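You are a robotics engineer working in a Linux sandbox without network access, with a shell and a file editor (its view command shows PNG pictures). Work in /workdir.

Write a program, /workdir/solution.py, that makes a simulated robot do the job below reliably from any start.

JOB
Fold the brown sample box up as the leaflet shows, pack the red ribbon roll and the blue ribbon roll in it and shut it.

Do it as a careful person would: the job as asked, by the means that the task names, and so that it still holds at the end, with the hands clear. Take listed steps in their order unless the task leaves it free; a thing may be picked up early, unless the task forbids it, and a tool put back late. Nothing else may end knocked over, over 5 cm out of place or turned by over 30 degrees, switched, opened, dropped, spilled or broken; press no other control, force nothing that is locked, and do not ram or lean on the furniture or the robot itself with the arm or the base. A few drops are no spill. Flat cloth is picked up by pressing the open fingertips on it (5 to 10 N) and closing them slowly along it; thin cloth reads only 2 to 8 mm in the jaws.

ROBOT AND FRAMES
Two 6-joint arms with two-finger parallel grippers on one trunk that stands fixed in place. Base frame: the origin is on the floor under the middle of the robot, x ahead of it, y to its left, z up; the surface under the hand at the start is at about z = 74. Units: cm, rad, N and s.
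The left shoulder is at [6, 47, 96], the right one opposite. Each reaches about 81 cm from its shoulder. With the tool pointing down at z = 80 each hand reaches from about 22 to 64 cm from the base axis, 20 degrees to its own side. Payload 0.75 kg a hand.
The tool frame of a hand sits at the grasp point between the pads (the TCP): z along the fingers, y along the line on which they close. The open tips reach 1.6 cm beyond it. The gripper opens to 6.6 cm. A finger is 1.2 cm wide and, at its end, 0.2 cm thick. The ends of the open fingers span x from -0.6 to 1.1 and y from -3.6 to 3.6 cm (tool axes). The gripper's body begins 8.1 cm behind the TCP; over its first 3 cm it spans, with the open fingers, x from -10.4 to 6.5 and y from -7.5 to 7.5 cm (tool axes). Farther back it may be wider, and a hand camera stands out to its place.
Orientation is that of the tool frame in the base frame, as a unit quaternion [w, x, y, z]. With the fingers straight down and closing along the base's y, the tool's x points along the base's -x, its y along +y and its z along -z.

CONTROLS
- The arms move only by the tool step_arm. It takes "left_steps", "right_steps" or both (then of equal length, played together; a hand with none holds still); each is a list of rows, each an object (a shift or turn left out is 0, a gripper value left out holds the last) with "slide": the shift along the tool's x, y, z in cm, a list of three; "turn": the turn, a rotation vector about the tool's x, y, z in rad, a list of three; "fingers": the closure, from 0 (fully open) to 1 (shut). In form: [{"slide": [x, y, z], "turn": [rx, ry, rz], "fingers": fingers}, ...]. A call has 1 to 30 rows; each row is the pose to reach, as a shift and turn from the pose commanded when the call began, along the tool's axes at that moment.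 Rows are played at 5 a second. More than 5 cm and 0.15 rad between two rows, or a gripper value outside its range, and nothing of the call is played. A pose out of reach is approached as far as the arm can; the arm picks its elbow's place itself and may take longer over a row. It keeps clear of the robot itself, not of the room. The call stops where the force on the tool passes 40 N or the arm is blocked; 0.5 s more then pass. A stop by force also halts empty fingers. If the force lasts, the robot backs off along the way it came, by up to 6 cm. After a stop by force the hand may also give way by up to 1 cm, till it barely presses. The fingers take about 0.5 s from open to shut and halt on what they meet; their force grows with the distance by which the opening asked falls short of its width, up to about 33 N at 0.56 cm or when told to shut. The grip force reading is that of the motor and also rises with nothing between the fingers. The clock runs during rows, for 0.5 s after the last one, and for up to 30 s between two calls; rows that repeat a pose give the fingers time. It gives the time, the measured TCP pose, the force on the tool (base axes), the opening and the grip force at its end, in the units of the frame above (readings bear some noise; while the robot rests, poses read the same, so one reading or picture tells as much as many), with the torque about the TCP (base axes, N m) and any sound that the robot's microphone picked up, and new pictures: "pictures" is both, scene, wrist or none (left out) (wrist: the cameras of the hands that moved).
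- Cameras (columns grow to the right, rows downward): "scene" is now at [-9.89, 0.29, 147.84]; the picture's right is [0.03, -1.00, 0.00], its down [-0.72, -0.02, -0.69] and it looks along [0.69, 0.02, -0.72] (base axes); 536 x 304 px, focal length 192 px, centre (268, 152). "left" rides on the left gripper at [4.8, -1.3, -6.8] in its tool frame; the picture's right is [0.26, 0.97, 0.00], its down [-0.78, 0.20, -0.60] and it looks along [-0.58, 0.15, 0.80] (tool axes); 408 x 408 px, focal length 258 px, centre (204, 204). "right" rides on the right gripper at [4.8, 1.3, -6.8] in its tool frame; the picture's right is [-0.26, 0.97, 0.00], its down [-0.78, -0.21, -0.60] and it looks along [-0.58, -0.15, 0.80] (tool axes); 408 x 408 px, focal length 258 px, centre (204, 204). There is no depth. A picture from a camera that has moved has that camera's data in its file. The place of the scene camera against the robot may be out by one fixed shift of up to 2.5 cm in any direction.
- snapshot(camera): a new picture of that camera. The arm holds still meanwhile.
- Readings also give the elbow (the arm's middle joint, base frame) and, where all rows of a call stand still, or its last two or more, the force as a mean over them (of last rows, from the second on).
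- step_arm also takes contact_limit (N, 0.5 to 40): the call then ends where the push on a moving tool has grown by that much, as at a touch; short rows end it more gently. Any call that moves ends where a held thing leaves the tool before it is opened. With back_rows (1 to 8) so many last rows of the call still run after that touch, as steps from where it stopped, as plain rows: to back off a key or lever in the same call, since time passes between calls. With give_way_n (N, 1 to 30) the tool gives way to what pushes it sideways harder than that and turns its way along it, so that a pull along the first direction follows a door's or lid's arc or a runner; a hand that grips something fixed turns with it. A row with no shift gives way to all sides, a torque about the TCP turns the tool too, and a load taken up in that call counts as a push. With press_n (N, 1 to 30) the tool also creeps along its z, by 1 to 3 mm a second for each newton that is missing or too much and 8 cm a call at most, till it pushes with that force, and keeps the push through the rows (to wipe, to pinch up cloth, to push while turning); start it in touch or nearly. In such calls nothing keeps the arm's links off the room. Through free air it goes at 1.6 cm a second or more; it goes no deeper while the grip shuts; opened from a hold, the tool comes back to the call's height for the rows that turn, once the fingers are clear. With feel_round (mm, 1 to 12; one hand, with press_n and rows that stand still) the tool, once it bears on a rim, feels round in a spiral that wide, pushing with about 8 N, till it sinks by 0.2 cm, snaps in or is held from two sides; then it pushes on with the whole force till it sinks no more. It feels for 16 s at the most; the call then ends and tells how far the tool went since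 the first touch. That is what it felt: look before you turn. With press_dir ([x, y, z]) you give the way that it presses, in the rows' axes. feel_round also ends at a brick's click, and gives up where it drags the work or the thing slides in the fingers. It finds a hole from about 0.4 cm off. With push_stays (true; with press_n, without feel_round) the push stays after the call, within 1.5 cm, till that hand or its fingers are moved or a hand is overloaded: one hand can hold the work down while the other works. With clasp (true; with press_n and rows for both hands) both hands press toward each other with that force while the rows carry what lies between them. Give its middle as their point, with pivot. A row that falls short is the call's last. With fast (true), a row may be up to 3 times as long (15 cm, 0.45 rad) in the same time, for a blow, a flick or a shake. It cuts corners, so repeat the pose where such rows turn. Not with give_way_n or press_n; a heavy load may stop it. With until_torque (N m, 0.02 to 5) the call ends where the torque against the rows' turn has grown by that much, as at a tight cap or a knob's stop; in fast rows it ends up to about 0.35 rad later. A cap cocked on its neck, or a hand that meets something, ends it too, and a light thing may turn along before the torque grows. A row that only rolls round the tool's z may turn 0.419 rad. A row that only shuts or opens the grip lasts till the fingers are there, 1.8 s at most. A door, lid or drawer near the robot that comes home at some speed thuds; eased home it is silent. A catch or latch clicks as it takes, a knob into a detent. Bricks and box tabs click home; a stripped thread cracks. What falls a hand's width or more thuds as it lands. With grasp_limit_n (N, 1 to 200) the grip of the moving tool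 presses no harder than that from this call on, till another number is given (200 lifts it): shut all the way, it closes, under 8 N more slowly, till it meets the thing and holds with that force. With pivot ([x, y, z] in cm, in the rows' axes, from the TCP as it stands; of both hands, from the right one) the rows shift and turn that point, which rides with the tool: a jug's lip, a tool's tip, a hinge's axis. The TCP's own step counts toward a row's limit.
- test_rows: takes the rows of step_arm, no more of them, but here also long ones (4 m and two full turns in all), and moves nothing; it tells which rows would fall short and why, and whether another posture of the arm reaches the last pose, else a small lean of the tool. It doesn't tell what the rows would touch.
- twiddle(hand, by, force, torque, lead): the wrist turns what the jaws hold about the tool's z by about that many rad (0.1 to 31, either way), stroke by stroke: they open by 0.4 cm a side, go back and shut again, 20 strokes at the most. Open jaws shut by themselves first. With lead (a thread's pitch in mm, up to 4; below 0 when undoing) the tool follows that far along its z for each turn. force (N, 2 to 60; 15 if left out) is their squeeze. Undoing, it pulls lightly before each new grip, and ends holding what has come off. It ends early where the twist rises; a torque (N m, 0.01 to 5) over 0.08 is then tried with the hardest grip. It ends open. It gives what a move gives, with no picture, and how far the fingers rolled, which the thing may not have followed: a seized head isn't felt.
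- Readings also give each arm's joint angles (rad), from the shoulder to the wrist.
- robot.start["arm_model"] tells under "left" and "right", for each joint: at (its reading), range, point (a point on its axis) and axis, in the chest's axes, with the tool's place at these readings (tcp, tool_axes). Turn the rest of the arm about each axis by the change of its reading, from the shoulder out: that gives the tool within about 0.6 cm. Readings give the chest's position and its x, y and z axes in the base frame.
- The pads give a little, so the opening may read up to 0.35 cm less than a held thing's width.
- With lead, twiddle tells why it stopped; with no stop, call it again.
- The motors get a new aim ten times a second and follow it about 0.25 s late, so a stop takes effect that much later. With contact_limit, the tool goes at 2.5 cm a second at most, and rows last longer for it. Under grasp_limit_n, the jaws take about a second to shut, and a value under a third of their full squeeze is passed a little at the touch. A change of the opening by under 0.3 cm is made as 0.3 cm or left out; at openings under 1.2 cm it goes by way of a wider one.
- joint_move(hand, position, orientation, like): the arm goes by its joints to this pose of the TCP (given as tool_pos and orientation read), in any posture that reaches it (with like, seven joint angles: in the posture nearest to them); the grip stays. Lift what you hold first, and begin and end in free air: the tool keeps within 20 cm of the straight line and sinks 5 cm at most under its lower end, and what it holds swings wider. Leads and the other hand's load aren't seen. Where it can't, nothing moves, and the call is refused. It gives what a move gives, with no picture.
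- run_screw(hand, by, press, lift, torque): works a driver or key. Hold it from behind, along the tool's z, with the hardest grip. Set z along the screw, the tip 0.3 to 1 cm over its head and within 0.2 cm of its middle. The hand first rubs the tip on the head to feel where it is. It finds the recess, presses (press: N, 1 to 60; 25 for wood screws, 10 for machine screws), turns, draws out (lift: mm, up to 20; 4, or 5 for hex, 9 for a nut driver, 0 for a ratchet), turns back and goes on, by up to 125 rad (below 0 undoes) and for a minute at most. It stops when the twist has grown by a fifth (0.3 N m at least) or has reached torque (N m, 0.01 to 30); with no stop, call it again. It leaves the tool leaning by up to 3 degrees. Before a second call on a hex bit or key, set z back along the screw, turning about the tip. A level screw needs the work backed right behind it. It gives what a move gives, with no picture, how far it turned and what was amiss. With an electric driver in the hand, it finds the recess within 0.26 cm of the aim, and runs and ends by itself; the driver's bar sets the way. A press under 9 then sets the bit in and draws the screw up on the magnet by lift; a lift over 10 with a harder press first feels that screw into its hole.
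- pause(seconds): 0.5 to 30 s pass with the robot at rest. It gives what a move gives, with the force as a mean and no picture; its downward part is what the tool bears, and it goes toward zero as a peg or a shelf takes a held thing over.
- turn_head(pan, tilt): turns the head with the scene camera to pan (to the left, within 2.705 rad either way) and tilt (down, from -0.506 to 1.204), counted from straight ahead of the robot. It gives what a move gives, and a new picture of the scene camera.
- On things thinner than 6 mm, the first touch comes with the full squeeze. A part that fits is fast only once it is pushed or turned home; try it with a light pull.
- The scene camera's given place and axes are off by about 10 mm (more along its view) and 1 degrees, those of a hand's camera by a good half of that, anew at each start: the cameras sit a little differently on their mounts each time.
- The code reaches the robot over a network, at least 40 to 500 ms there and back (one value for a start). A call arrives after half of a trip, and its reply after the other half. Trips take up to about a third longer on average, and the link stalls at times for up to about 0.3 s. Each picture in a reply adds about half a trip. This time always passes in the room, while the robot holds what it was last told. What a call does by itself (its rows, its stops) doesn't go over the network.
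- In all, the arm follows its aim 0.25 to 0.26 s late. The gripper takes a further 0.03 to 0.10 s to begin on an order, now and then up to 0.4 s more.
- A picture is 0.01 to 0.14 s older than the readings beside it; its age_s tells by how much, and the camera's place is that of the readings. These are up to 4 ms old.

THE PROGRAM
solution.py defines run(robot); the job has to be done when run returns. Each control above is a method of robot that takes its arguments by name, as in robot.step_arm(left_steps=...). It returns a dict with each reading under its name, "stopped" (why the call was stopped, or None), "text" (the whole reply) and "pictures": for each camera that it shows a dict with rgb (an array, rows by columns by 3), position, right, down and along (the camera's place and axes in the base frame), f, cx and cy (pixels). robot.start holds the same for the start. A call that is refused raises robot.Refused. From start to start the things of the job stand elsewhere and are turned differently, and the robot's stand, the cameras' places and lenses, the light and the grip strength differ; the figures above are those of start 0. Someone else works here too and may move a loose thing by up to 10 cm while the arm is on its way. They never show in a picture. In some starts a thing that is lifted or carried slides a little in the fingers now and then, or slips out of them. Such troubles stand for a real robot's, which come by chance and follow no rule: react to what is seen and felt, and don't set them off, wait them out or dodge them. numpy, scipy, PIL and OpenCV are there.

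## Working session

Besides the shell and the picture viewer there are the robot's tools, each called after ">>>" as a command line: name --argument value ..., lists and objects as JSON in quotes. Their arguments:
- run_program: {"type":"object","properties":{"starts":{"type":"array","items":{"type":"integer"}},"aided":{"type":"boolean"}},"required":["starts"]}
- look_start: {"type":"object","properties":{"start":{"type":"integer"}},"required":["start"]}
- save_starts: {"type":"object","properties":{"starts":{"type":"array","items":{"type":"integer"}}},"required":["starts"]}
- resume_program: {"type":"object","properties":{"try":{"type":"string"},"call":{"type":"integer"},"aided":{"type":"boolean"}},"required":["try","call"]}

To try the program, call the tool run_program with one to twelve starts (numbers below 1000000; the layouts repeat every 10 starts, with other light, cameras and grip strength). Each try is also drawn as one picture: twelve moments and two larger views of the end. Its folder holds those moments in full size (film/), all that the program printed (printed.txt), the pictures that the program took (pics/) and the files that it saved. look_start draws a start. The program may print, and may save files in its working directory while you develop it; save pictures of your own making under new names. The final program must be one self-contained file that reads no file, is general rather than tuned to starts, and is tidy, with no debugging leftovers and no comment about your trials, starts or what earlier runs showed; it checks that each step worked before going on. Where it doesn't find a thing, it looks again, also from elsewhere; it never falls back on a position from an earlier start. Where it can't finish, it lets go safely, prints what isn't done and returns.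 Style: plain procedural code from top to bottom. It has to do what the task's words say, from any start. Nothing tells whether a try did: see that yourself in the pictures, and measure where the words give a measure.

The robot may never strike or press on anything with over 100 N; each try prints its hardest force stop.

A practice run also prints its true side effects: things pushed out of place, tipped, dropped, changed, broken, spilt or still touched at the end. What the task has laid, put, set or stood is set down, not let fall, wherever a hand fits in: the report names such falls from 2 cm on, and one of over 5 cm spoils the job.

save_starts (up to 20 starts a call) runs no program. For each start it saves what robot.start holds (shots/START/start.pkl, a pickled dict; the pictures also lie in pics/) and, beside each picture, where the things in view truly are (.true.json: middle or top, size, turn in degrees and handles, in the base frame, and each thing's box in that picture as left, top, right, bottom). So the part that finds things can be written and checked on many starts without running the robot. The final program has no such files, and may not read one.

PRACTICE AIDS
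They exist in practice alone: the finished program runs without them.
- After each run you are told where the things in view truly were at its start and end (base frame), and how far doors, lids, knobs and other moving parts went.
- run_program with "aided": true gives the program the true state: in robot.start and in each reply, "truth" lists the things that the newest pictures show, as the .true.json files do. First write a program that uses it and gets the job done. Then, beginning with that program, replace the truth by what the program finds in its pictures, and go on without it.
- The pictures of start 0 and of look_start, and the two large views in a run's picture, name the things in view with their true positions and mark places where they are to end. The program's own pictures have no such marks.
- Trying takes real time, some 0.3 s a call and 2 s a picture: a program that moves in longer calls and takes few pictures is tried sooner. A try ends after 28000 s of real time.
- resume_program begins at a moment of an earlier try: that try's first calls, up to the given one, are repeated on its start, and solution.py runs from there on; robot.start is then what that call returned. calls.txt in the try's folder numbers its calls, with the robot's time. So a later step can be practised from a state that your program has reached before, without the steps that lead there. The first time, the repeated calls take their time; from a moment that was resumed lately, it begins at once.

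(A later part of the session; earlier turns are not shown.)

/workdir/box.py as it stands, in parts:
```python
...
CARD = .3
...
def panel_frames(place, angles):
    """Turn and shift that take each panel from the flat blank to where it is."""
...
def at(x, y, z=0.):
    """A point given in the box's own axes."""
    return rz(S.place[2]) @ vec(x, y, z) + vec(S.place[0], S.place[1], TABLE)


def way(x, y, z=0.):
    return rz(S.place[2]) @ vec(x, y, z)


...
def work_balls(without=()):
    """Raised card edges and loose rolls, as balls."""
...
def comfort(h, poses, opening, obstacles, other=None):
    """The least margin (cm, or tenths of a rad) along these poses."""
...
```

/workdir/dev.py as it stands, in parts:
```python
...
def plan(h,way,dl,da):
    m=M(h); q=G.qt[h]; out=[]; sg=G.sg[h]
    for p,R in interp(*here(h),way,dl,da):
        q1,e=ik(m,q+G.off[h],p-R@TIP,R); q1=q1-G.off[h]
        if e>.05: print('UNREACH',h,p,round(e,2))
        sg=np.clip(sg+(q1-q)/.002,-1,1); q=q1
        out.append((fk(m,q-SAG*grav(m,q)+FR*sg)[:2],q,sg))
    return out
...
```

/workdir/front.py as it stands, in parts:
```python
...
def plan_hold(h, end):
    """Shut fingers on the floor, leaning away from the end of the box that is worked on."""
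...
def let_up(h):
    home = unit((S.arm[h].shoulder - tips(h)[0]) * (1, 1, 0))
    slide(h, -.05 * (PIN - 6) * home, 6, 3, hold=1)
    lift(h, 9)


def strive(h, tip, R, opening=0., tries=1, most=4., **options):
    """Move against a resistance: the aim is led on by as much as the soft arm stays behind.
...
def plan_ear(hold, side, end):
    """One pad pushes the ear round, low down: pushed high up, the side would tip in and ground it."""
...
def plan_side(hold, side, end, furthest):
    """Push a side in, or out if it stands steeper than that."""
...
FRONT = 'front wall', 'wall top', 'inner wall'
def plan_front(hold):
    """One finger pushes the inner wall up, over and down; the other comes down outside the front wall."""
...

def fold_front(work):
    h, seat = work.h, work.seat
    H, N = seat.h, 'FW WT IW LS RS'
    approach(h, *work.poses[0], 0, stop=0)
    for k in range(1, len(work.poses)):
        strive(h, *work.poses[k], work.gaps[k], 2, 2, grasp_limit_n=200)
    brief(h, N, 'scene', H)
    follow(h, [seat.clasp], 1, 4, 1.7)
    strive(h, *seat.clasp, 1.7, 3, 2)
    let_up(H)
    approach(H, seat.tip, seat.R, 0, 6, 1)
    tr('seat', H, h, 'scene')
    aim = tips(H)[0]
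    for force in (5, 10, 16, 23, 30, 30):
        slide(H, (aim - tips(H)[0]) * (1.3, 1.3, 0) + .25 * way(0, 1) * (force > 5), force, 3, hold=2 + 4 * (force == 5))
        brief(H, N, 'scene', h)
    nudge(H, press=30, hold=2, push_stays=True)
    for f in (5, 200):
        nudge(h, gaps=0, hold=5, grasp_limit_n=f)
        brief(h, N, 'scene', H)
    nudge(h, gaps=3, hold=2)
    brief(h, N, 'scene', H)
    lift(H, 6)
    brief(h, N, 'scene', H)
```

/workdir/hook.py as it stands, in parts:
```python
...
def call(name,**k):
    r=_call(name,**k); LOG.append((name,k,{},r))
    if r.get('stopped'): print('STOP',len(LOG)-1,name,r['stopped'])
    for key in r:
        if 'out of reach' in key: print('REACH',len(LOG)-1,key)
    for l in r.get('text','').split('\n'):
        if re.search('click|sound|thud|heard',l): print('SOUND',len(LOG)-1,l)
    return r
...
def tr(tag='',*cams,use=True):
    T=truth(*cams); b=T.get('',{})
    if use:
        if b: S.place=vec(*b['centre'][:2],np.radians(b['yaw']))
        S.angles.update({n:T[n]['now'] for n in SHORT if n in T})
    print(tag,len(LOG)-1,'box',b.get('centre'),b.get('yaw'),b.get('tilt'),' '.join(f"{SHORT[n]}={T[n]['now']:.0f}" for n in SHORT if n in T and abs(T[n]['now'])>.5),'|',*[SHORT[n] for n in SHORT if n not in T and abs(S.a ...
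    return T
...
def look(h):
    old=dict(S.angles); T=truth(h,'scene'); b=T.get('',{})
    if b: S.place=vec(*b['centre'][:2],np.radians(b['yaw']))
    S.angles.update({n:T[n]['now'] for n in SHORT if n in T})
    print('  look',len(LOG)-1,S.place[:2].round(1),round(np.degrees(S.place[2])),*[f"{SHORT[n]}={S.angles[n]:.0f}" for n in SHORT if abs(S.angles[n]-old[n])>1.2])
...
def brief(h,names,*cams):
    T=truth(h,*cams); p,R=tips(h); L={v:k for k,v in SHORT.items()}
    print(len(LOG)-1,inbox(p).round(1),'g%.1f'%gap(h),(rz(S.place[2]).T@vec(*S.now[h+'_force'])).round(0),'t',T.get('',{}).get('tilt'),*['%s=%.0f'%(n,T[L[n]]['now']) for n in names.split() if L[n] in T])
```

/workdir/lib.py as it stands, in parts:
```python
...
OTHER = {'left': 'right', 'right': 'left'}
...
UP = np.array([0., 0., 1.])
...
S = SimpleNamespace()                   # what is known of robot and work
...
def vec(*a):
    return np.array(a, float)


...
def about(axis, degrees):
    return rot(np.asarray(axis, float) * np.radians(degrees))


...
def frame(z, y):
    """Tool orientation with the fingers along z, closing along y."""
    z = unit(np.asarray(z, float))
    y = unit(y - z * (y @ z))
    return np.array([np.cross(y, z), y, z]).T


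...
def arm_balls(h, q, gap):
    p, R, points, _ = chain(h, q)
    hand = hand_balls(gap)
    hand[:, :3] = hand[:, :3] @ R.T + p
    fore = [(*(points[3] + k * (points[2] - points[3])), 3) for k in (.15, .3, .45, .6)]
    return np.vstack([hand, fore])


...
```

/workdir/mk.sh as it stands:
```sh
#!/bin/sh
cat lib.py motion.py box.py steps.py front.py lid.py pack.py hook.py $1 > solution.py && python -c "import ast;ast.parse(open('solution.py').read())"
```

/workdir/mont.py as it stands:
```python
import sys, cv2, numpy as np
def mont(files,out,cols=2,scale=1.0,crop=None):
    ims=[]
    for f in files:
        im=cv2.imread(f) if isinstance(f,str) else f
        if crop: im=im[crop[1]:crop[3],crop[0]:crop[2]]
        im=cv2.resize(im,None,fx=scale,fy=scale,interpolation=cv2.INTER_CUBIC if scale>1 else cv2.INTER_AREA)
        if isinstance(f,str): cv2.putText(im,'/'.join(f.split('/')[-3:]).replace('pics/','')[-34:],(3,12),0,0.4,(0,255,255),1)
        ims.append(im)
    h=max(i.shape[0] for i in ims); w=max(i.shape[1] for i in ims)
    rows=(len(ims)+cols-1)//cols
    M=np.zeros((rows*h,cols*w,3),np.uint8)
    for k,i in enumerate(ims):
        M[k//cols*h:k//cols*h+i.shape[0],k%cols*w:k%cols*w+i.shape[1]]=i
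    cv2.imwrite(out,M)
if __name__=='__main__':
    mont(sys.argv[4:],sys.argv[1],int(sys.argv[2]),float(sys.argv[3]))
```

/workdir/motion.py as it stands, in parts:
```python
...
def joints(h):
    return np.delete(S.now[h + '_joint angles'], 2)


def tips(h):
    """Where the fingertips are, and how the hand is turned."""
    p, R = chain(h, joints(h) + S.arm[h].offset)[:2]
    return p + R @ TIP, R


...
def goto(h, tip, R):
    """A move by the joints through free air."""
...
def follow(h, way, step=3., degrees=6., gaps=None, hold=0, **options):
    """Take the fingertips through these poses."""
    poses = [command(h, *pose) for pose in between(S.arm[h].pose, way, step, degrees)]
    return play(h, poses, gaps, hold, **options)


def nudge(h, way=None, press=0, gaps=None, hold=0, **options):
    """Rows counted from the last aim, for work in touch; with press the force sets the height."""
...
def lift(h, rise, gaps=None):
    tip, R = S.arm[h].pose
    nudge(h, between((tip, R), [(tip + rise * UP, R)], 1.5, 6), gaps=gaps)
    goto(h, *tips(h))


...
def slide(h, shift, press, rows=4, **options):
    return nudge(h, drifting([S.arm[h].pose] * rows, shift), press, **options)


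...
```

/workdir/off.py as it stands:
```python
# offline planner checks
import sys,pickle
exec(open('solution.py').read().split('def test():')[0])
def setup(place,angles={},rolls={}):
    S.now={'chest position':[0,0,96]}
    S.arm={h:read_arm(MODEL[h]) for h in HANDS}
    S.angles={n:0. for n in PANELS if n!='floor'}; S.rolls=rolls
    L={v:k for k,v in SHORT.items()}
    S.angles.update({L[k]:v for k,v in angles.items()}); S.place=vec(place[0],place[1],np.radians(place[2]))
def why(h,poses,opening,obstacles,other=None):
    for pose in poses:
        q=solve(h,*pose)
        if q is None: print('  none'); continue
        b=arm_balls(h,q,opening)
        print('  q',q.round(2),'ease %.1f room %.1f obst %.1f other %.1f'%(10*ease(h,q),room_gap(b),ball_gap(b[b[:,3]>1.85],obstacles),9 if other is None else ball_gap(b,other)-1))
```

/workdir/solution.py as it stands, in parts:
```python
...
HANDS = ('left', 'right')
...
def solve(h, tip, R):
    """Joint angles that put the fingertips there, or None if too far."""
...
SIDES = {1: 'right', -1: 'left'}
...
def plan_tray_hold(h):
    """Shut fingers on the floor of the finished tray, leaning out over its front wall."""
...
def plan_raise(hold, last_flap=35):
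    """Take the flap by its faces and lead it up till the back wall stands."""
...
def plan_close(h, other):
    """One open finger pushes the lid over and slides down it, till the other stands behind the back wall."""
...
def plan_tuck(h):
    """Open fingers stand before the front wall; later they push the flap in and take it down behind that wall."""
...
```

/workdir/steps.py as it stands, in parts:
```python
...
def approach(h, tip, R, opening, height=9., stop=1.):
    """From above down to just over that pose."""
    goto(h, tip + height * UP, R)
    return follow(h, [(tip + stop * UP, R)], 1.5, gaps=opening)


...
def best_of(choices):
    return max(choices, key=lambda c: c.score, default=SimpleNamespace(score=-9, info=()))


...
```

```bash
cd /workdir && for r in 054 055 056; do echo "== $r"; sed -n '/^def test/,$p' runs/${r}_start1/solution.py; cut -c1-130 runs/${r}_start1/printed.txt; done
```

```text
== 054
def test():
    S.rolls={1:vec(35.3,30),2:vec(47.2,32.2)}
    tr('start','left','right','scene')
    hold=SimpleNamespace(h='right',balls=arm_balls('right',joints('right'),0)); h='left'
    p=plan_front(hold); print(p.score,p.info)
    fold_front(p)
start 3 box [38.8, -2.3, 74.1] -179.0 0 LS=82 RS=82 LFE=82 RFE=81 RBE=82 FW=50 WT=1 IW=42 |
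1.465723753925048 (-10, -1, 1.5, np.float64(1.5), (3, 28, -4, 0, 67, 180))
STOP 18 step_arm stopped in row 1 (left hand): the held thing left the tool; the commanded pose is now the measured one
21 [-0.2 -7.8  1.8] g1.1 [-5.  6.  0.] t 0 FW=90 WT=55 IW=121 LS=88 RS=88
STOP 23 step_arm stopped in row 4 (left hand): the held thing left the tool; the commanded pose is now the measured one
seat 33 box [38.4, -2.4, 74.1] -179.0 0 LS=88 RS=88 RFE=90 LBE=81 FW=90 WT=44 IW=117 | LFE RBE
37 [-4.5 -9.4  6. ] g0.0 [6. 5. 7.] t 1 FW=90 WT=44 IW=117 LS=88 RS=88
41 [-4.5 -9.5  6.1] g0.0 [ 4.  3. 12.] t 0 FW=90 WT=44 IW=117 LS=88 RS=88
45 [-4.5 -9.4  6.1] g0.0 [ 3.  2. 17.] t 0 FW=89 WT=53 IW=110 LS=87 RS=88
49 [-4.5 -9.3  6. ] g0.0 [ 2. -1. 22.] t 0 FW=88 WT=80 IW=84 LS=88 RS=88
53 [-4.5 -9.2  5.8] g0.0 [ 8.  7. 34.] t 0 FW=89 WT=86 IW=77 LS=89 RS=89
57 [-4.5 -9.2  5.9] g0.0 [ 5.  3. 34.] t 0 FW=89 WT=87 IW=77 LS=89 RS=89
STOP 58 step_arm stopped in row 3 (right hand): the force on the tool passed its limit at 40 N (the readings are from after the st
62 [ 2.3 -7.6  2.8] g1.4 [0. 2. 0.] t 0 FW=89 WT=77 IW=92 LS=89 RS=89
66 [ 2.3 -7.6  2.9] g0.9 [ 2. -1.  2.] t 0 FW=90 WT=70 IW=108 LS=88 RS=89
70 [ 2.3 -7.5  2.8] g3.0 [-0.  1.  0.] t 0 FW=89 WT=68 IW=87 LS=88 RS=89
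75 [ 2.3 -7.5  2.8] g3.0 [-1.  0.  1.] t 0 FW=88 WT=66 IW=87 LS=88 RS=89
== 055
def test():
    tr('start','left','right','scene')
    h='left'; H='right'
    nudge(H,press=26,hold=5,push_stays=True)
    brief(H,N,'scene',h)
    for f in (4,10,200):
        nudge(h,gaps=0,hold=5,grasp_limit_n=f)
        brief(h,N,'scene',H)
    nudge(h,gaps=3,hold=2)
    brief(h,N,'scene',H)
    lift(H,6)
    brief(h,N,'scene',H)
start 3 box [38.7, -2.3, 74.2] -178.0 0 LS=89 RS=89 RFE=90 LBE=81 RBE=82 FW=89 WT=86 IW=77 |
7 [-4.3 -9.   5.8] g0.0 [ 8.  5. 32.] t 0 FW=89 WT=87 IW=77 LS=89 RS=89
11 [ 2.5 -7.5  2.8] g1.6 [-1. -2.  0.] t 0 FW=89 WT=87 IW=76 LS=89 RS=89
15 [ 2.5 -7.5  2.8] g1.6 [-0. -1.  0.] t 0 FW=89 WT=87 IW=76 LS=89 RS=89
19 [ 2.5 -7.5  2.8] g1.6 [-1. -1.  1.] t 0 FW=89 WT=86 IW=79 LS=89 RS=89
23 [ 2.6 -7.4  2.8] g3.0 [ 0. -0.  0.] t 0 FW=89 WT=87 IW=77 LS=89 RS=89
28 [ 2.6 -7.3  2.8] g3.0 [-0.  1.  1.] t 0 FW=88 WT=77 IW=82 LS=88 RS=89
== 056
def test():
    tr('start','left','right','scene')
    h='left'; H='right'
    nudge(h,gaps=0,hold=5,grasp_limit_n=200)
    brief(h,N,'scene',H)
    nudge(h,gaps=0,hold=5,grasp_limit_n=5)
    brief(h,N,'scene',H)
    tip,R=tips(H); follow(H,[(at(-4.3,-9.2,6.9),R)],1.5)
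    aim = tips(H)[0]
    for force in (5, 12, 19, 26):
        slide(H, (aim - tips(H)[0]) * (1.3, 1.3, 0) + .25 * way(0, 1) * (force > 5), force, 3, hold=2 + 4 * (force == 5))
        brief(H, N, 'scene', h)
    nudge(h,gaps=3,hold=2)
    brief(h,N,'scene',H)
    lift(H,6)
    brief(h,N,'scene',H)
    lift(h,7)
    brief(h,N,'scene',H)
start 3 box [38.5, -2.9, 74.1] -178.0 0 LS=88 RS=89 RFE=90 LBE=81 FW=88 WT=77 IW=82 |
7 [ 2.5 -7.9  2.8] g0.8 [ 2. -3.  0.] t 3 FW=90 WT=74 IW=106 LS=89 RS=89
11 [ 2.5 -7.9  2.8] g0.9 [ 2. -2. -0.] t 2 FW=90 WT=74 IW=106 LS=88 RS=89
16 [-5.5 -9.8  8.5] g0.0 [6. 5. 9.] t 0 FW=90 WT=74 IW=106 LS=88 RS=89
20 [-4.6 -9.1  6.3] g0.0 [1. 1. 3.] t 0 FW=90 WT=74 IW=106 LS=88 RS=89
24 [-5.  -9.8  5.8] g0.0 [10. 11. 17.] t 4 FW=90 WT=78 IW=102 LS=89 RS=89
28 [-5.1 -9.8  5.8] g0.0 [ 9.  9. 25.] t 2 FW=90 WT=80 IW=100 LS=89 RS=89
32 [ 2.5 -8.   2.8] g3.0 [ 1. -4.  1.] t 2 FW=89 WT=82 IW=98 LS=89 RS=89
37 [ 2.5 -8.   2.8] g3.0 [ 1. -2.  1.] t 0 FW=90 WT=82 IW=97 LS=89 RS=89
42 [ 2.8 -8.4  8.9] g3.0 [ 0.  1. -5.] t 0 FW=90 WT=82 IW=97 LS=89 RS=89
```

```bash
cd /workdir && python - <<'EOF'
s=open('/workdir/front.py').read()
a=s.index('def fold_front')
s=s[:a]+'''def plan_break(hold):
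    """Take the inner wall by its faces and lift the front wall by it."""
    h, obstacles, choices = OTHER[hold.h], work_balls(FRONT), []
    first = S.angles['front wall']
    states = [(first, 0, max(48 - first, S.angles['inner wall'])), (max(first, 20), 0, 42), (max(first, 42), 0, 35),
              (65, 0, 28), (88, 0, 24), (55, 0, 42)]
    for tilt in range(-20, 31, 10):
        for flip in (1, -1):
            poses = []
            for state in states:
                R, p = panel_frames(S.place, {**S.angles, **dict(zip(FRONT, state))})['inner wall']
                poses.append((p + R @ vec(0, -16.3, CARD / 2), about(way(0, 1), tilt) @ frame(R[:, 1], flip * R[:, 2])))
            score = min(comfort(h, poses, 3, obstacles, hold.balls), 1.5) - (tilt / 60) ** 2
            choices.append(SimpleNamespace(score=score, h=h, poses=poses, info=(tilt, flip)))
    return best_of(choices)


def break_front(plan):
    h, (tip, R) = plan.h, plan.poses[0]
    goto(h, tip - 8 * R[:, 2] + 2 * UP, R)
    follow(h, [(tip - 4 * R[:, 2], R), (tip, R)], 1.2, gaps=4.5)
    nudge(h, gaps=0, hold=4, grasp_limit_n=200)
    for pose in plan.poses[1:-1]:
        strive(h, *pose, 0, 2, 2.5)
        brief(h, 'FW WT IW LS RS', 'scene')
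    tip, R = plan.poses[-1]
    follow(h, [(tip, R)], 1)
    nudge(h, gaps=4, hold=2)
    follow(h, [(tip - 4 * R[:, 2], R), (tip - 8 * R[:, 2] + 2 * UP, R)], 1.5)


def roll_over(work):
    h = work.h
    approach(h, *work.poses[0], 0, stop=0)
    for k in range(1, len(work.poses)):
        strive(h, *work.poses[k], work.gaps[k], 2, 2, grasp_limit_n=200)
    brief(h, 'FW WT IW LS RS', 'scene')
    follow(h, [work.seat.clasp], 1, 4, 1.7)
    strive(h, *work.seat.clasp, 1.7, 3, 2)


def press_ridge(h, tip, R):
    strive(h, tip + .9 * UP, R, 0, 2, 1.5)
    for force in (5, 12, 19, 26, 26):
        slide(h, (tip - tips(h)[0]) * (1.3, 1.3, 0) + .25 * way(0, 1) * (force > 5), force, 3, hold=2 + 3 * (force == 5))
    brief(h, 'FW WT IW LS RS', 'scene', OTHER[h])


def ease_off(h, tip, R):
    slide(h, -.5 * way(0, 1), 5, 3, hold=2)
    lift(h, 1.2)


def latch(seat):
    """The wall top is creased with the jaws loose, the tabs are brought over their slots, then pressed home."""
    h, jaws, N = seat.h, OTHER[seat.h], 'FW WT IW LS RS'
    tip, R = seat.tip, seat.R
    goto(h, tip + 6 * UP, R)
    press_ridge(h, tip, R)
    ease_off(h, tip, R)
    nudge(jaws, gaps=0, hold=4, grasp_limit_n=200)
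    nudge(jaws, gaps=0, hold=3, grasp_limit_n=5)
    brief(jaws, N, 'scene', h)
    tip = tip + way(0, 1) * ((tips(jaws)[0] - at(0, -7.8)) @ way(0, 1))
    press_ridge(h, tip, R)
    nudge(jaws, gaps=3, hold=2)
    slide(h, (tip - tips(h)[0]) * (1.3, 1.3, 0) + .25 * way(0, 1), 26, 3, hold=6)
    brief(jaws, N, 'scene', h)
    ease_off(h, tip, R)
    follow(h, [(tip + 7 * UP, R)])
    brief(jaws, N, 'scene', h)
    follow(jaws, [(seat.clasp[0] - 9 * seat.clasp[1][:, 2], seat.clasp[1])], 1.5)
'''
open('/workdir/front.py','w').write(s)
EOF
cat > x5.py <<'EOF'
def test():
    S.rolls={1:vec(35.3,30),2:vec(47.2,32.2)}
    tr('start','left','right','scene')
    hold=SimpleNamespace(h='right',balls=arm_balls('right',joints('right'),0)); h='left'
    p=plan_break(hold); print(p.score,p.info)
    break_front(p); look(h)
    p=plan_front(hold); print(p.score,p.info)
    roll_over(p); let_up(hold.h); latch(p.seat)
    call('pause',seconds=5)
    tr('end','left','right','scene')
EOF
./mk.sh x5.py
```

```text
(no output)
```

>>> resume_program --try "047_start1" --call 478 --aided true

```text
start 1: the program crashed; ended at 779 s after 18 calls; force stops 4, the hardest at 40 N; side effects: wj box is still touched; wj box inner is still touched; picture: runs/065_start1/film.png
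truly, at the start (base frame, cm): brown sample box middle [45.9, 3.9, 74.1], turned -178.0 degrees; ribbon roll middle [35.3, 30.0, 74.9], turned -91.0 degrees; brown sample box inside top [45.9, 3.8, 74.3], turned -178.0 degrees; ribbon roll middle [47.2, 32.2, 74.9], turned -73.0 degrees; brown sample box right front ear middle [35.4, 14.3, 74.1], turned to -0.0 degrees (shut 90.0, open 0.0); brown sample box inner wall middle [45.3, 20.1, 74.1], turned to 0.0 degrees (shut 90.0, open 0.0); brown sample box wall top middle [45.4, 17.3, 74.1], turned to -0.0 degrees (shut 90.0, open 0.0); brown sample box front wall middle [45.5, 14.6, 74.1], turned to -0.0 degrees (shut 90.0, open 0.0); brown sample box lid flap middle [47.2, -26.4, 74.1], turned to 0.0 degrees (shut 90.0, open 0.0); brown sample box right side middle [35.8, 3.5, 74.1], turned to -0.0 degrees (shut 90.0, open 0.0); brown sample box left front ear middle [55.6, 15.1, 74.1], turned to -0.0 degrees (shut 90.0, open 0.0); loom cam middle [45.8, -99.5, 74.6], turned 25.0 degrees
truly, at the end (base frame, cm): brown sample box middle [38.6, -2.2, 74.4], turned -178.0 degrees; ribbon roll middle [35.3, 30.0, 74.9], turned -91.0 degrees; brown sample box inside top [38.6, -2.3, 74.6], turned -178.0 degrees; ribbon roll middle [47.2, 32.2, 74.9], turned -73.0 degrees; brown sample box inner wall middle [38.2, 11.8, 80.0], turned to 22.8 degrees (shut 90.0, open 0.0); brown sample box wall top middle [38.2, 10.3, 77.7], turned to 0.2 degrees (shut 90.0, open 0.0); brown sample box back wall middle [38.9, -12.8, 74.1], turned to 2.1 degrees (shut 90.0, open 0.0); brown sample box right back ear middle [33.8, -10.6, 76.7], turned to 82.5 degrees (shut 90.0, open 0.0); brown sample box left back ear middle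 [44.0, -10.3, 76.8], turned to 81.1 degrees (shut 90.0, open 0.0); brown sample box front wall middle [38.3, 8.0, 76.1], turned to 33.2 degrees (shut 90.0, open 0.0); brown sample box right front ear middle [33.4, 5.9, 77.3], turned to 80.5 degrees (shut 90.0, open 0.0); brown sample box left front ear middle [43.4, 6.1, 77.4], turned to 82.3 degrees (shut 90.0, open 0.0); brown sample box right side middle [30.8, -2.5, 76.9], turned to 86.6 degrees (shut 90.0, open 0.0); brown sample box left side middle [46.5, -2.0, 76.9], turned to 84.2 degrees (shut 90.0, open 0.0); brown sample box lid middle [39.2, -22.9, 74.2], turned to -0.1 degrees (shut 90.0, open 0.0); brown sample box right lid wing middle [30.1, -23.5, 74.2], turned to 0.2 degrees (shut 90.0, open 0.0)
truly, parts that move: brown sample box right front ear turns from 90 (shut) to 0 (open) degrees: -0 at the start, -53.2 to 150 on the way, 80.5 at the end; brown sample box inner wall turns from 90 (shut) to 0 (open) degrees: 0 at the start, -0.1 to 64 on the way, 22.8 at the end; brown sample box wall top turns from 90 (shut) to 0 (open) degrees: -0 at the start, -0.8 to 13.5 on the way, 0.2 at the end; brown sample box front wall turns from 90 (shut) to 0 (open) degrees: -0 at the start, -0.3 to 33.2 on the way, 33.2 at the end; brown sample box lid flap turns from 90 (shut) to 0 (open) degrees: 0 at the start, 0 to 0 on the way, 0 at the end; brown sample box right side turns from 90 (shut) to 0 (open) degrees: -0 at the start, -0 to 153.3 on the way, 86.6 at the end; brown sample box left front ear turns from 90 (shut) to 0 (open) degrees: -0 at the start, -23.2 to 155.4 on the way, 82.3 at the end; brown sample box back wall turns from 90 (shut) to 0 (open) degrees: -0 at the start, -0 to 2.7 on the way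, 2.1 at the end
start 3 box [38.7, -2.4, 74.1] -179.0 0 LS=84 RS=90 RBE=82 IW=32 |
-0.23122593859584484 (0, 1)
REACH 7 left hand out of reach, approached as far as the arm can
10 [  0.  -14.6   4. ] g0.2 [-7.  4. -8.] t 0 FW=19 WT=4 IW=37 LS=84 RS=89
REACH 11 left hand out of reach, approached as far as the arm can
REACH 12 left hand out of reach, approached as far as the arm can
14 [  0.2 -14.2   5.8] g0.2 [ -7.   8. -11.] t 2 FW=30 WT=1 IW=25 LS=84 RS=87
REACH 15 left hand out of reach, approached as far as the arm can
18 [  0.2 -14.1   5.9] g0.2 [-1.  0. -3.] t 2 FW=33 WT=0 IW=23 LS=84 RS=87
Traceback (most recent call last):
  File "solution.py", line 1066, in run
    try: test()
         ~~~~^^
  File "solution.py", line 1084, in test
    break_front(p); look(h)
    ~~~~~~~~~~~^^^
  File "solution.py", line 840, in break_front
    strive(h, *pose, 0, 2, 2.5)
    ~~~~~~^^^^^^^^^^^^^^^^^^^^^
  File "solution.py", line 681, in strive
    if not play(h, [command(h, *pose) for pose in part], gaps, 0, **options):
                    ~~~~~~~^^^^^^^^^^
  File "solution.py", line 197, in command
    raise GiveUp('a place is out of reach of the %s arm' % h)
<run_path>.GiveUp: a place is out of reach of the left arm
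```

```bash
cd /workdir; cat ba.py cal.py fing.py an.py
```

```text
exec(open('/workdir/an.py').read())
from scipy.optimize import least_squares
from scipy.ndimage import map_coordinates
par0=dict(sx=12.6,ex=12.4,ec=11.5,ecx=11.4,ey=13.5,ein=7.9,fx=7.7,ix0=7.3,ix1=7.0,iy=18.4,ty=18.7,t0=2.5,t1=5.9,s0=2.4,s1=6.0,sy0=7.15,sy1=7.65,wx=11.3,w0=18.2,w1=26.3,w2=27.7,fl0=6.8,fl1=5.6,fy=32.3,
 a1=13.8,a2=14.6,a3=15.9,fey=13.5,fex=12.4,fec=11.5,fecx=11.4)
def segs(q):
    # directed so that card lies on the left for x>0
    g=type('o',(),q)
    pl=[[(0,-g.iy),(g.t0,-g.iy)],[(g.t0+.2,-g.ty),(g.t1-.2,-g.ty)],[(g.t1+.1,-g.iy),(g.ix1,-g.iy),(g.ix0,-13.9)],
        [(8.1,-g.fey),(g.fecx,-g.fey),(g.fex,-g.fec),(g.fex,-8.1)],[(g.sx,-7.6),(g.sx,7.6)],[(g.ex,8.1),(g.ex,g.ec),(g.ecx,g.ey),(8.8,g.ey)],
        [(8.2,g.a1),(9.,g.a2),(10,g.a3),(g.wx,g.w0),(g.wx,g.w1),(7.3,g.w2)],[(g.fl0,28.3),(g.fl1,g.fy),(0,g.fy)],
        [(g.s0,-g.sy0),(g.s1,-g.sy0),(g.s1,-g.sy1),(g.s0,-g.sy1),(g.s0,-g.sy0)]]
    out=[]
    for l in pl:
        for a,b in zip(l,l[1:]):
            out.append((a,b)); out.append(((-b[0],b[1]),(-a[0],a[1])))
    return np.array(out,float)
S0=segs(par0); idx=[];tt=[]
for i,(a,b) in enumerate(S0):
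    L=np.linalg.norm(b-a); n=max(1,int(L/.4))
    for k in range(n): idx.append(i); tt.append((k+.5)/n)
idx=np.array(idx);tt=np.array(tt)[:,None]
TOP=.27
def pts(q):
    Sg=segs(q); a,b=Sg[idx,0],Sg[idx,1]; d=b-a; d/=np.linalg.norm(d,axis=1)[:,None]
    return np.c_[a+(b-a)*tt,np.full(len(a),TOP)],np.c_[d,0*d[:,0]]
def measure(p,R,T,X,D,rng):
    im=p['rgb'].astype(float); br=im.sum(2); ch=(im[...,0]-im[...,2])/(br+30)
    nout=np.c_[D[:,1],-D[:,0],0*D[:,0]]
    X=X.copy(); face=((T-X)*nout).sum(1)>0; X[face,2]=0
    u=proj(p,X,R,T); u2=proj(p,X+nout*.05,R,T); t=proj(p,X+D*.05,R,T)-u; t/=np.linalg.norm(t,axis=1)[:,None]
    n=np.c_[t[:,1],-t[:,0]]; n*=np.sign(((u2-u)*n).sum(1))[:,None]
    s=np.arange(-rng-2,rng+2.1,.5); uv=u[:,None]+n[:,None]*s[None,:,None]-.5
    c=map_coordinates(ch,[uv[...,1],uv[...,0]],order=1,cval=np.nan); b=map_coordinates(br,[uv[...,1],uv[...,0]],order=1,cval=np.nan)
    th=.085
    cr=(c[:,:-1]>th)&(c[:,1:]<=th); cr[:,:4]=0;cr[:,-4:]=0
    cr[:,:-4]&=(b[:,5:]>220)
    dist=np.where(cr,np.abs(s[:-1]),99); k=dist.argmin(1); r=np.arange(len(k)); ok=(dist[r,k]<99)&(((X-T)@R)[:,2]>3)
    off=s[k]+.5*(c[r,k]-th)/(c[r,k]-c[r,k+1]+1e-9)
    return ok,u+n*off[:,None],n,face
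def fitpose(p,R,T,q,prior=1.):
    X,D=pts(q); R0,T0=R,T
    for rng in (30,20,12,8,5,3,3):
        ok,m,n,face=measure(p,R,T,X,D,rng); Xo=X.copy(); Xo[face,2]=0
        if ok.sum()<10: return None
        def res(z): 
            Rr=rv(z[:3])@R0; e=((proj(p,Xo[ok],Rr,T0+z[3:])-m[ok])*n[ok]).sum(1)
            return np.r_[e,z[:3]/.04*prior,z[3:]/.7*prior]
        o=least_squares(res,np.r_[lg(R@R0.T),T-T0].round(9),loss='soft_l1' if rng>8 else 'cauchy',f_scale=max(.5,rng/8)); R,T=rv(o.x[:3])@R0,T0+o.x[3:]
    cov=np.linalg.inv(o.jac.T@o.jac)
    return R,T,ok,m,n,face,np.median(np.abs(o.fun[:-6])),np.sqrt(np.diag(cov))
if __name__=='__main__':
    P=[p for p in pics(load(5)) if p[0]>0]
    B=Rz(-178);c=A(45.9,3.9,74)
    q=dict(par0); names=list(q)
    cams={k:(B.T@camRT(P[k][2])[0],B.T@(camRT(P[k][2])[1]-c)) for k in range(len(P))}
    for it in range(3):
        F={}
        for k in cams:
            o=fitpose(P[k][2],*cams[k],q,.5)
            if o and o[2].sum()>45: F[k]=o
        ks=list(F)
        def res(z):
            qq=dict(zip(names,z[:len(names)])); X,D=pts(qq); out=[(z[:len(names)]-[par0[n] for n in names])*2,[(qq['sx']-12.6)*300]]
            for j,k in enumerate(ks):
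                R,T,ok,m,n,face=F[k][:6]; d=z[len(names)+6*j:][:6]; Xo=X.copy(); Xo[face,2]=0
                out.append(((proj(P[k][2],Xo[ok],rv(d[:3])@R,T+d[3:])-m[ok])*n[ok]).sum(1)); out.append(d*np.r_[10,10,10,1,1,1])
            return np.concatenate(out)
        o=least_squares(res,np.r_[[q[n] for n in names],np.zeros(6*len(ks))],loss='cauchy',f_scale=.5,max_nfev=25,x_scale="jac"); q=dict(zip(names,o.x))
    print({n:round(float(v),2) for n,v in q.items()})
    pickle.dump(q,open('tpl.pkl','wb'))
    for k in F:
        R,T=F[k][:2]; R=B@R; T=B@T+c; R0,T0=camRT(P[k][2]); p0,Rt=A(*P[k][3][P[k][1]+'_tool_pos']),q2R(P[k][3][P[k][1]+'_orientation'])
        dR=R@R0.T
        print(k,P[k][1],F[k][2].sum(),round(F[k][6],2),'rot',np.degrees(lg(dR)),'tool',np.degrees(Rt.T@lg(dR)),'dTCP',T+dR@(p0-T0)-p0,'sd',F[k][7][3:].max().round(2))
exec(open('/workdir/ba.py').read().split("if __name__")[0])
L=load(5); P=[p for p in pics(L) if p[0]>0]; q=pickle.load(open('tpl.pkl','rb'))
B=Rz(-178);c=A(45.9,3.9,74)
F=[fitpose(p[2],B.T@camRT(p[2])[0],B.T@(camRT(p[2])[1]-c),q,.5) for p in P]
X,D=pts(q)
for h in ('left','right'):
    m=L[0][3]['arm_model'][h]; ks=[k for k in range(20) if P[k][1]==h]
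    dat=[]
    for k in ks:
        r=P[k][3]; qq=joints(r,h); p,R,_,_=fk(m,qq); p0,R0=A(*r[h+'_tool_pos']),q2R(r[h+'_orientation']); Rc,Tc=camRT(P[k][2])
        cm=L[P[k][0]][2][h]; qc,e=ik(m,qq,*cm)
        print(k,'fkerr',p-p0,np.degrees(lg(R@R0.T)),'cam',R0.T@(Tc-p0),'q',qq,'g',grav(m,qq),'q-qc',np.degrees(qq-qc))
        dat.append((qq,grav(m,qq),R.T@Rc,R.T@(Tc-p),qq-qc))
    for mode in range(4):
        def res(z):
            out=[]
            for k,(qq,g,Rc,Tc,dq) in zip(ks,dat):
                p,R,_,_=fk(m,qq+z[:6]+(mode>0)*z[12:18]*g+(mode>1)*z[18:24]*np.tanh(g/.1)+(mode>2)*z[24:30]*np.tanh(dq/.002)); Rr=B.T@R@rv(z[6:9])@Rc; Tt=B.T@(p+R@(Tc+z[9:12])-c)
                _,_,ok,mm,n,face=F[k][:6]; Xo=X.copy(); Xo[face,2]=0
                out.append(((proj(P[k][2],Xo[ok],Rr,Tt)-mm[ok])*n[ok]).sum(1))
            return np.concatenate(out+[z[:9]/.01,z[9:12]/.2,z[12:]/.005])
        o=least_squares(res,np.zeros(30),loss='soft_l1',f_scale=.5,x_scale='jac'); z=o.x
        print(h,mode,'med',np.median(np.abs(o.fun)).round(2),'p90',np.percentile(np.abs(o.fun),90).round(2),'off',np.degrees(z[:6]),'cam',np.degrees(z[6:9]),z[9:12],np.degrees(z[12:]))
exec(open('/workdir/an.py').read())
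from scipy.optimize import least_squares
from scipy.ndimage import map_coordinates
def nominal(h):
    s=1 if h=='left' else -1
    R=np.array([[.26*s,.97,0],[-.78,.2*s,-.6],[-.58,.15*s,.8]]).T; U,_,V=np.linalg.svd(R); return U@V,A(4.8,-1.3*s,-6.8)
# model: xa(+x corner), xb, ya (outer offset of upper line), up dir(dx,dy), low dir(dx,dy), tip dz
def fpts(m,gap):
    X=[];D=[]
    for s in(-1,1):
        a=A(m[0],s*(gap/2+m[2]),1.6); a0=A(m[0],s*gap/2,1.6); b=A(m[1],s*gap/2,1.6+m[7]); u=A(m[3],s*m[4],-1); l=A(m[5],s*m[6],-1)
        for t in np.linspace(.2,2.4,10): X.append(a+u*t); D.append(u*s)
        for t in np.linspace(.25,.75,5): X.append(a0+(b-a0)*t); D.append(-(b-a0)*s)
        for t in np.linspace(.2,4,12): X.append(b+l*t); D.append(-l*s)
    return np.array(X),np.array(D)
def meas(p,R,T,X,D,rng):
    im=p['rgb'].astype(float).sum(2)
    u=proj(p,X,R,T); t=proj(p,X+D*.02,R,T)-u; t/=np.linalg.norm(t,axis=1)[:,None]; n=np.c_[t[:,1],-t[:,0]]
    s=np.arange(-rng-3,rng+3.1,.5); uv=u[:,None]+n[:,None]*s[None,:,None]-.5
    b=map_coordinates(im,[uv[...,1],uv[...,0]],order=1,cval=np.nan)
    g=np.nan_to_num((b[:,6:]-b[:,:-6])*(b[:,:-6]<200),nan=0); g=g*(1-.3*np.abs(s[3:-3])/rng)
    k=g.argmax(1); r=np.arange(len(k)); w=np.clip(np.nan_to_num(np.diff(b,axis=1))[r[:,None],k[:,None]+np.arange(6)],0,None)+1e-6
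    off=(w*(s[k[:,None]+np.arange(6)]+.25)).sum(1)/w.sum(1)
    return g[r,k]>100,u+n*off[:,None],n
def fitm(p,h,m,gap,z0=None,rngs=(40,25,15,8,4,3)):
    R0,T0=nominal(h); X,D=fpts(m,gap); z=np.zeros(6) if z0 is None else z0
    for rng in rngs:
        ok,mm,n=meas(p,rv(z[:3])@R0,T0+z[3:],X,D,rng)
        f=lambda z:np.r_[((proj(p,X[ok],rv(z[:3])@R0,T0+z[3:])-mm[ok])*n[ok]).sum(1),z[:3]/.02*.3,z[3:]/.5*.3]
        o=least_squares(f,z.round(8),loss='cauchy',f_scale=max(.5,rng/5),x_scale='jac'); z=o.x
    return z,ok,mm,n,np.median(np.abs(o.fun[:-6]))
if __name__=='__main__':
    m=A(.55,-.55,.1,.35,.3,-.1,.03,0)
    data=[]
    P=[p for p in pics(load(7)) if p[0]>0]
    for k in (0,1,2,6,7,8): data.append((P[k][2],P[k][1],[6.6,4.95,3.3][k%6],k//6))
    gi=2
    for s in range(2,20):
        st=pickle.load(open(f'shots/{s}/start.pkl','rb'))
        for h in('left','right'): data.append((st['pictures'][h],h,6.6,gi)); gi+=1
    for it in range(4):
        F=[fitm(p,h,m,g) for p,h,g,_ in data]
        use=[i for i in range(len(F)) if F[i][1].sum()>40 and F[i][4]<max(.4,3/(1+3*it))]
        Z=np.zeros((gi,6))
        for i in use[::-1]: Z[data[i][3]]=F[i][0]
        def res(v):
            mm_=v[:8]; Z=v[8:].reshape(-1,6); out=[(Z/A(.015,.015,.015,.4,.4,.4)*.2).ravel()]
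            for i in use:
                p,h,g,j=data[i]; R0,T0=nominal(h); X,_=fpts(mm_,g); _,ok,mm,n,_=F[i]
                out.append(((proj(p,X[ok],rv(Z[j,:3])@R0,T0+Z[j,3:])-mm[ok])*n[ok]).sum(1))
            return np.concatenate(out)
        o=least_squares(res,np.r_[m,Z.ravel()],loss='soft_l1',f_scale=.4,x_scale='jac',max_nfev=12); m=o.x[:8]; Z=o.x[8:].reshape(-1,6)
        print(len(use),m.round(3).tolist(),np.median(np.abs(o.fun)))
    for i in use[:16]: j=data[i][3]; print(i,data[i][1],F[i][1].sum(),round(F[i][4],2),np.degrees(Z[j,:3]),Z[j,3:],'single',np.degrees(F[i][0][:3]),F[i][0][3:])
    print(Z[[data[i][3] for i in use]].std(0))
exec(open('/workdir/dev.py').read())
import glob,json,sys
from mont import mont
def run_dir(n=None):
    ds=sorted(glob.glob('/workdir/runs/*'))
    return ds[-1] if n is None else [d for d in ds if d.split('/')[-1].startswith('%03d'%n)][0]
def load(n=None): return pickle.load(open(run_dir(n)+'/log.pkl','rb'))
def pics(L):
    out=[];last=None
    for i,(n,k,c,r) in enumerate(L):
        if 't' in r: last=r
        for cam,p in r.get('pictures',{}).items(): out.append((i,cam,p,last,r.get('truth')))
    return out
def camRT(p): return np.array([p['right'],p['down'],p['along']]).T,np.array(p['position'])
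def proj(p,X,R=None,T=None):
    if R is None: R,T=camRT(p)
    c=(X-T)@R
    return np.stack([p['cx']+p['f']*c[...,0]/c[...,2],p['cy']+p['f']*c[...,1]/c[...,2]],-1)
def rect(p,c,yaw,R=None,T=None,s=15,xr=(-15,15),yr=(-21,35),z=74.28):
    y,x=np.meshgrid(np.arange(yr[0],yr[1],1/s),np.arange(xr[0],xr[1],1/s))
    X=np.stack([x,y,0*x],-1)@Rz(yaw).T+A(c[0],c[1],z)
    uv=proj(p,X,R,T).astype(np.float32)
    return cv2.remap(p['rgb'][...,::-1],uv[...,0]-.5,uv[...,1]-.5,cv2.INTER_CUBIC)
```

```bash
cd /workdir && cat > o5.py <<'EOF'
from off import *
import time
A=dict(LS=84,RS=84,RFE=81,LFE=81,RBE=82,LBE=82,IW=32)
setup((38.7,-2.4,-179),A); hold=plan_hold('right',-1); print(hold.info); r=plan_break(hold); why(r.h,r.poses,3,work_balls(FRONT),hold.balls)
EOF
python o5.py
```

```text
(20, 40, np.float64(-0.9))
  q [0.55 0.59 2.   1.43 0.61 2.46] ease 4.1 room 4.2 obst 9.4 other 15.7
  q [ 0.66  0.51  1.88  0.76  0.56 -3.08] ease -0.2 room 8.3 obst 8.9 other 13.1
  q [ 0.78  0.54  1.65  0.22  0.8  -2.48] ease 5.7 room 11.9 obst 8.6 other 8.8
  q [ 0.9   0.7   1.28 -0.03  1.21 -2.22] ease 4.9 room 13.8 obst 9.0 other 3.9
  q [ 1.    1.13  0.49 -0.21  1.85 -2.15] ease 0.9 room 12.8 obst 9.4 other -1.4
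  q [ 0.91  0.73  1.24 -0.08  1.27 -2.19] ease 4.7 room 13.3 obst 8.2 other 3.3
```

```bash
cd /workdir && python - <<'EOF'
s=open('/workdir/front.py').read()
s=s.replace("""(max(first, 20), 0, 42), (max(first, 42), 0, 35),
              (65, 0, 28), (88, 0, 24), (55, 0, 42)]""","""(max(first, 20), 0, 36), (max(first, 42), 0, 22),
              (65, 0, 10), (86, 0, -4), (48, 0, 38)]""")
open('/workdir/front.py','w').write(s)
EOF
./mk.sh x5.py; cp solution.py sol_study.py; cat > study.py <<'EOF'
import sys,time
exec(open('off.py').read().replace("'solution.py'","'sol_study.py'"))
def ev(place):
    out={}
    def both(f):
        return max(f(h) for h in HANDS)
    def back(H):
        setup(place,dict(LS=77,RS=77,IW=32)); hold=plan_hold(H,1)
        if hold.score<-5 : return -9
        s=min([hold.ease]+[plan_side(hold,sd,1,149).score for sd in SIDES])
        if s<-.5: return s
        setup(place,dict(LS=83,RS=83,IW=32,LBE=-15,RBE=-15))
        return min([s]+[plan_ear(hold,sd,1).score for sd in SIDES])
    def front(H):
        setup(place,dict(LS=83,RS=83,IW=32,LFE=-15,RFE=-15,LBE=82,RBE=82)); hold=plan_hold(H,-1)
        if hold.score<-5: return (-9,)*4
        s=min([hold.ease]+[plan_ear(hold,sd,-1).score for sd in SIDES])
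        if s<-.5: return (s,)*4
        setup(place,dict(LS=83,RS=83,IW=32,LFE=81,RFE=81,LBE=82,RBE=82)); b=plan_break(hold).score
        S.angles.update({'front wall':50,'inner wall':42}); f=plan_front(hold).score
        return min(s,b,f),s,b,f
    def lid(H):
        setup(place,dict(LS=89,RS=89,FW=90,WT=88,IW=91,RFE=90,LFE=90,RBE=82,LBE=82,LW=95,RW=95,FL=60)); hold=plan_tray_hold(H)
        if hold.score<-5: return -9
        s=min(hold.ease,plan_raise(hold).score)
        if s<-.5: return s
        S.angles.update({'back wall':45,'lid':18}); t=plan_tuck(H)
        if t.score<-.5: return t.score
        return min(s,t.score,plan_close(OTHER[H],arm_balls(H,solve(H,*t.stop),5)).score)
    return both(back),both(front),both(lid)
for yaw in map(int,sys.argv[1:]):
    print('yaw',yaw,flush=True)
    for y in range(8,-21,-4):
        print('%4d'%y,' | '.join('%4.1f %4.1f %4.1f %4.1f %4.1f'%tuple(max(v,-1) for v in (b,*f[1:],l)) for b,f,l in (ev((x,y,yaw)) for x in (34,38,42,46))),flush=True)
EOF
(OMP_NUM_THREADS=1 python study.py 180 165 150 > st1.txt 2>&1 &) ; (OMP_NUM_THREADS=1 python study.py 195 210 135 > st2.txt 2>&1 &) ; sleep 100; cat st1.txt st2.txt
```

```text
yaw 180
   8  0.4 -0.2  1.5  0.7  1.4 |  1.0  0.2  1.5  0.5  0.9 |  0.4  1.0  1.5  0.4  1.2 | -0.8  0.9  1.5  0.2 -0.2
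   4  0.4 -0.4  1.5  0.6  1.4 |  1.1  0.2  1.5  0.4  1.4 |  1.0  1.0  1.5  0.7  1.4 |  0.1  0.8  1.5  0.2  1.4
   0  0.4 -0.2  1.5  0.5  1.4 |  1.0  0.7  1.5  1.4  1.4 |  1.0  0.7  1.5  0.9  1.4 |  0.7  0.7  1.5  0.3  1.4
  -4  0.3  0.1  1.5  1.4  1.4 |  0.8  0.8  1.5  0.9  1.4 |  1.1  1.0  1.5  0.3  1.4 |  1.0 -0.3  1.5 -0.2  1.2
  -8  0.3  0.1  1.5  0.5  1.4 |  0.8  0.7  1.5  0.3  1.4 |  1.2  0.2  1.5 -0.0  1.2 |  1.3 -1.0 -1.0 -1.0  0.7
 -12  0.1  0.1  1.5 -0.0  1.2 |  0.8  0.4  1.5 -0.1  0.8 |  1.2 -0.8 -0.8 -0.8  0.4 |  1.3 -1.0 -1.0 -1.0 -1.0
 -16  0.0 -0.2  1.5 -0.1  0.6 |  0.7 -0.5 -0.5 -0.5 -1.0 |  1.2 -1.0 -1.0 -1.0 -1.0 |  0.7 -1.0 -1.0 -1.0 -1.0
 -20  0.2 -0.6 -0.6 -0.6 -1.0 |  0.9 -1.0 -1.0 -1.0 -1.0 |  0.5 -1.0 -1.0 -1.0 -1.0 | -1.0 -1.0 -1.0 -1.0 -1.0
yaw 165
   8 -1.0  1.0  1.5  1.4  1.4 |  0.5  1.0  1.5  1.2  0.9 |  1.0  0.8  1.5  0.4  0.9 |  0.3 -1.0 -1.0 -1.0  1.0
   4 -0.8  1.0  1.5  1.4  1.4 |  0.5  1.0  1.5  1.2  1.4 |  1.0 -0.2  1.5  0.6  1.4 |  1.0 -1.0 -1.0 -1.0  0.7
   0 -1.0  1.0  1.5  1.3  1.4 |  0.5  0.4  1.5  0.5  1.4 |  1.0 -1.0 -1.0 -1.0  1.4 |  1.0 -1.0 -1.0 -1.0  1.3
  -4 -1.0  0.8  1.5  0.7  1.4 |  0.5 -0.3  1.5  0.7  1.4 |  0.8 -1.0 -1.0 -1.0  1.2 |  1.0 -1.0 -1.0 -1.0  1.3
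  -8 -0.6  0.3  1.5 -0.5  1.4 |  0.0 -1.0 -1.0 -1.0  1.2 |  0.6 -1.0 -1.0 -1.0  1.0 |  0.7 -1.0 -1.0 -1.0  0.4
 -12 -0.8 -1.0 -1.0 -1.0  1.3 | -0.3 -1.0 -1.0 -1.0  0.8 |  0.4 -1.0 -1.0 -1.0  0.0 |  0.4 -1.0 -1.0 -1.0 -1.0
 -16 -0.3 -1.0 -1.0 -1.0  0.4 | -0.4 -1.0 -1.0 -1.0  0.0 |  0.3 -1.0 -1.0 -1.0 -1.0 | -1.0 -1.0 -1.0 -1.0 -1.0
 -20 -0.4 -1.0 -1.0 -1.0 -1.0 | -0.2 -1.0 -1.0 -1.0 -1.0 | -1.0 -1.0 -1.0 -1.0 -1.0 | -1.0 -1.0 -1.0 -1.0 -1.0
yaw 150
yaw 195
   8  0.5 -0.6 -0.6 -0.6  1.4 | -1.0 -0.2  1.5  0.6  1.4 | -0.9  0.5  1.5  0.7  1.2 | -1.0  0.4  1.5  0.6  1.1
   4  1.0 -1.0 -1.0 -1.0  1.3 |  0.3 -0.2  1.5  0.6  1.4 | -1.0 -0.1  1.5  0.8  1.4 | -1.0  0.0  1.5  0.6  1.4
   0  1.3 -1.0 -1.0 -1.0  1.3 |  0.9 -0.2  1.5  0.6  1.3 | -0.4  0.0  1.5  0.8  1.4 | -1.0 -0.4  1.5  0.2  1.4
  -4  1.2 -0.8 -0.8 -0.8  1.1 |  1.2 -0.2  1.5  0.6  1.3 |  0.7  0.1  1.5  0.9  1.4 | -1.0 -0.0  1.5  0.3  1.2
  -8  1.2 -1.0 -1.0 -1.0  0.5 |  1.3 -0.2  1.5  0.8  1.3 |  1.0 -0.0  1.5  0.0  1.2 | -0.4 -0.2  1.5 -0.0  0.5
 -12  1.2 -1.0 -1.0 -1.0  1.1 |  1.3 -0.2  1.5 -0.1  0.5 |  1.0  0.4  1.3  0.2  0.4 |  0.6 -0.4  0.2 -1.0 -1.0
 -16  1.2 -0.8 -0.8 -0.8  0.4 |  1.3 -0.2  0.4 -1.0 -1.0 |  1.4  0.1  0.7 -1.0 -1.0 |  0.7 -0.9 -0.9 -0.9 -1.0
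 -20  1.2 -1.0 -1.0 -1.0 -1.0 |  0.8 -0.2 -0.3 -1.0 -1.0 |  0.8 -0.4 -0.7 -1.0 -1.0 | -1.0 -1.0 -1.0 -1.0 -1.0
yaw 210
   8 -0.5 -1.0 -1.0 -1.0  1.0 | -0.6 -0.8 -0.8 -0.8  1.3 | -1.0 -0.3  1.5  0.6  1.2 | -1.0 -0.2  1.5  0.1  1.2
   4 -1.0 -1.0 -1.0 -1.0  0.4 | -1.0 -0.8 -0.8 -0.8  1.2 | -1.0 -0.3  1.5  0.8  1.0 | -1.0 -0.4  1.5  0.5  1.0
   0  0.0 -1.0 -1.0 -1.0 -0.2 | -1.0 -0.8 -0.8 -0.8  0.5 | -1.0 -0.3  1.4  0.6  0.3 | -1.0 -0.2  1.5  0.3  0.3
  -4  0.8 -1.0 -1.0 -1.0 -0.3 | -0.2 -0.8 -0.8 -0.8 -0.3 | -1.0 -0.2  1.4  0.3 -0.0 | -1.0 -0.3  1.5  0.1  0.7
  -8  1.2 -1.0 -1.0 -1.0 -0.3 |  0.4 -0.8 -0.8 -0.8  0.0 | -1.0 -0.3  1.4  0.1  0.6 | -1.0 -0.1  1.4 -0.1  0.5
 -12  1.4 -1.0 -1.0 -1.0  0.6 |  1.0 -0.8 -0.8 -0.8  0.4 |  0.1 -0.3  1.4 -1.0  0.5 | -1.0  0.0  0.3 -1.0 -1.0
 -16  1.4 -1.0 -1.0 -1.0  0.4 |  1.3 -0.8 -0.8 -0.8 -1.0 |  0.7 -0.3 -0.1 -1.0 -1.0 | -1.0 -0.2 -0.7 -1.0 -1.0
 -20  1.4 -0.3  0.0 -1.0 -1.0 |  0.8 -0.2 -0.1 -1.0 -1.0 |  0.8 -0.4 -0.4 -1.0 -1.0 | -1.0 -0.5 -0.2 -1.0 -1.0
yaw 135
   8 -1.0 -1.0 -1.0 -1.0 -0.5 | -1.0 -1.0 -1.0 -1.0 -0.5 |  0.3 -1.0 -1.0 -1.0 -0.5 |  0.9 -1.0 -1.0 -1.0 -0.1
   4 -0.8 -1.0 -1.0 -1.0 -0.8 | -0.7 -1.0 -1.0 -1.0 -0.7 |  0.2 -1.0 -1.0 -1.0 -0.5 |  0.9 -1.0 -1.0 -1.0 -1.0
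   0 -1.0 -1.0 -1.0 -1.0 -0.2 | -1.0 -1.0 -1.0 -1.0 -0.3 |  0.1 -1.0 -1.0 -1.0 -0.5 |  1.1 -1.0 -1.0 -1.0 -1.0
  -4 -1.0 -1.0 -1.0 -1.0 -0.2 | -1.0 -1.0 -1.0 -1.0 -1.0 |  0.0 -1.0 -1.0 -1.0 -1.0 |  0.5 -1.0 -1.0 -1.0 -1.0
  -8 -1.0 -1.0 -1.0 -1.0 -0.7 | -1.0 -1.0 -1.0 -1.0 -1.0 | -0.6 -1.0 -1.0 -1.0 -1.0 |  0.0 -1.0 -1.0 -1.0 -1.0
 -12 -1.0 -1.0 -1.0 -1.0 -1.0 | -1.0 -1.0 -1.0 -1.0 -1.0 | -0.2 -1.0 -1.0 -1.0 -1.0 | -0.2 -1.0 -1.0 -1.0 -1.0
```

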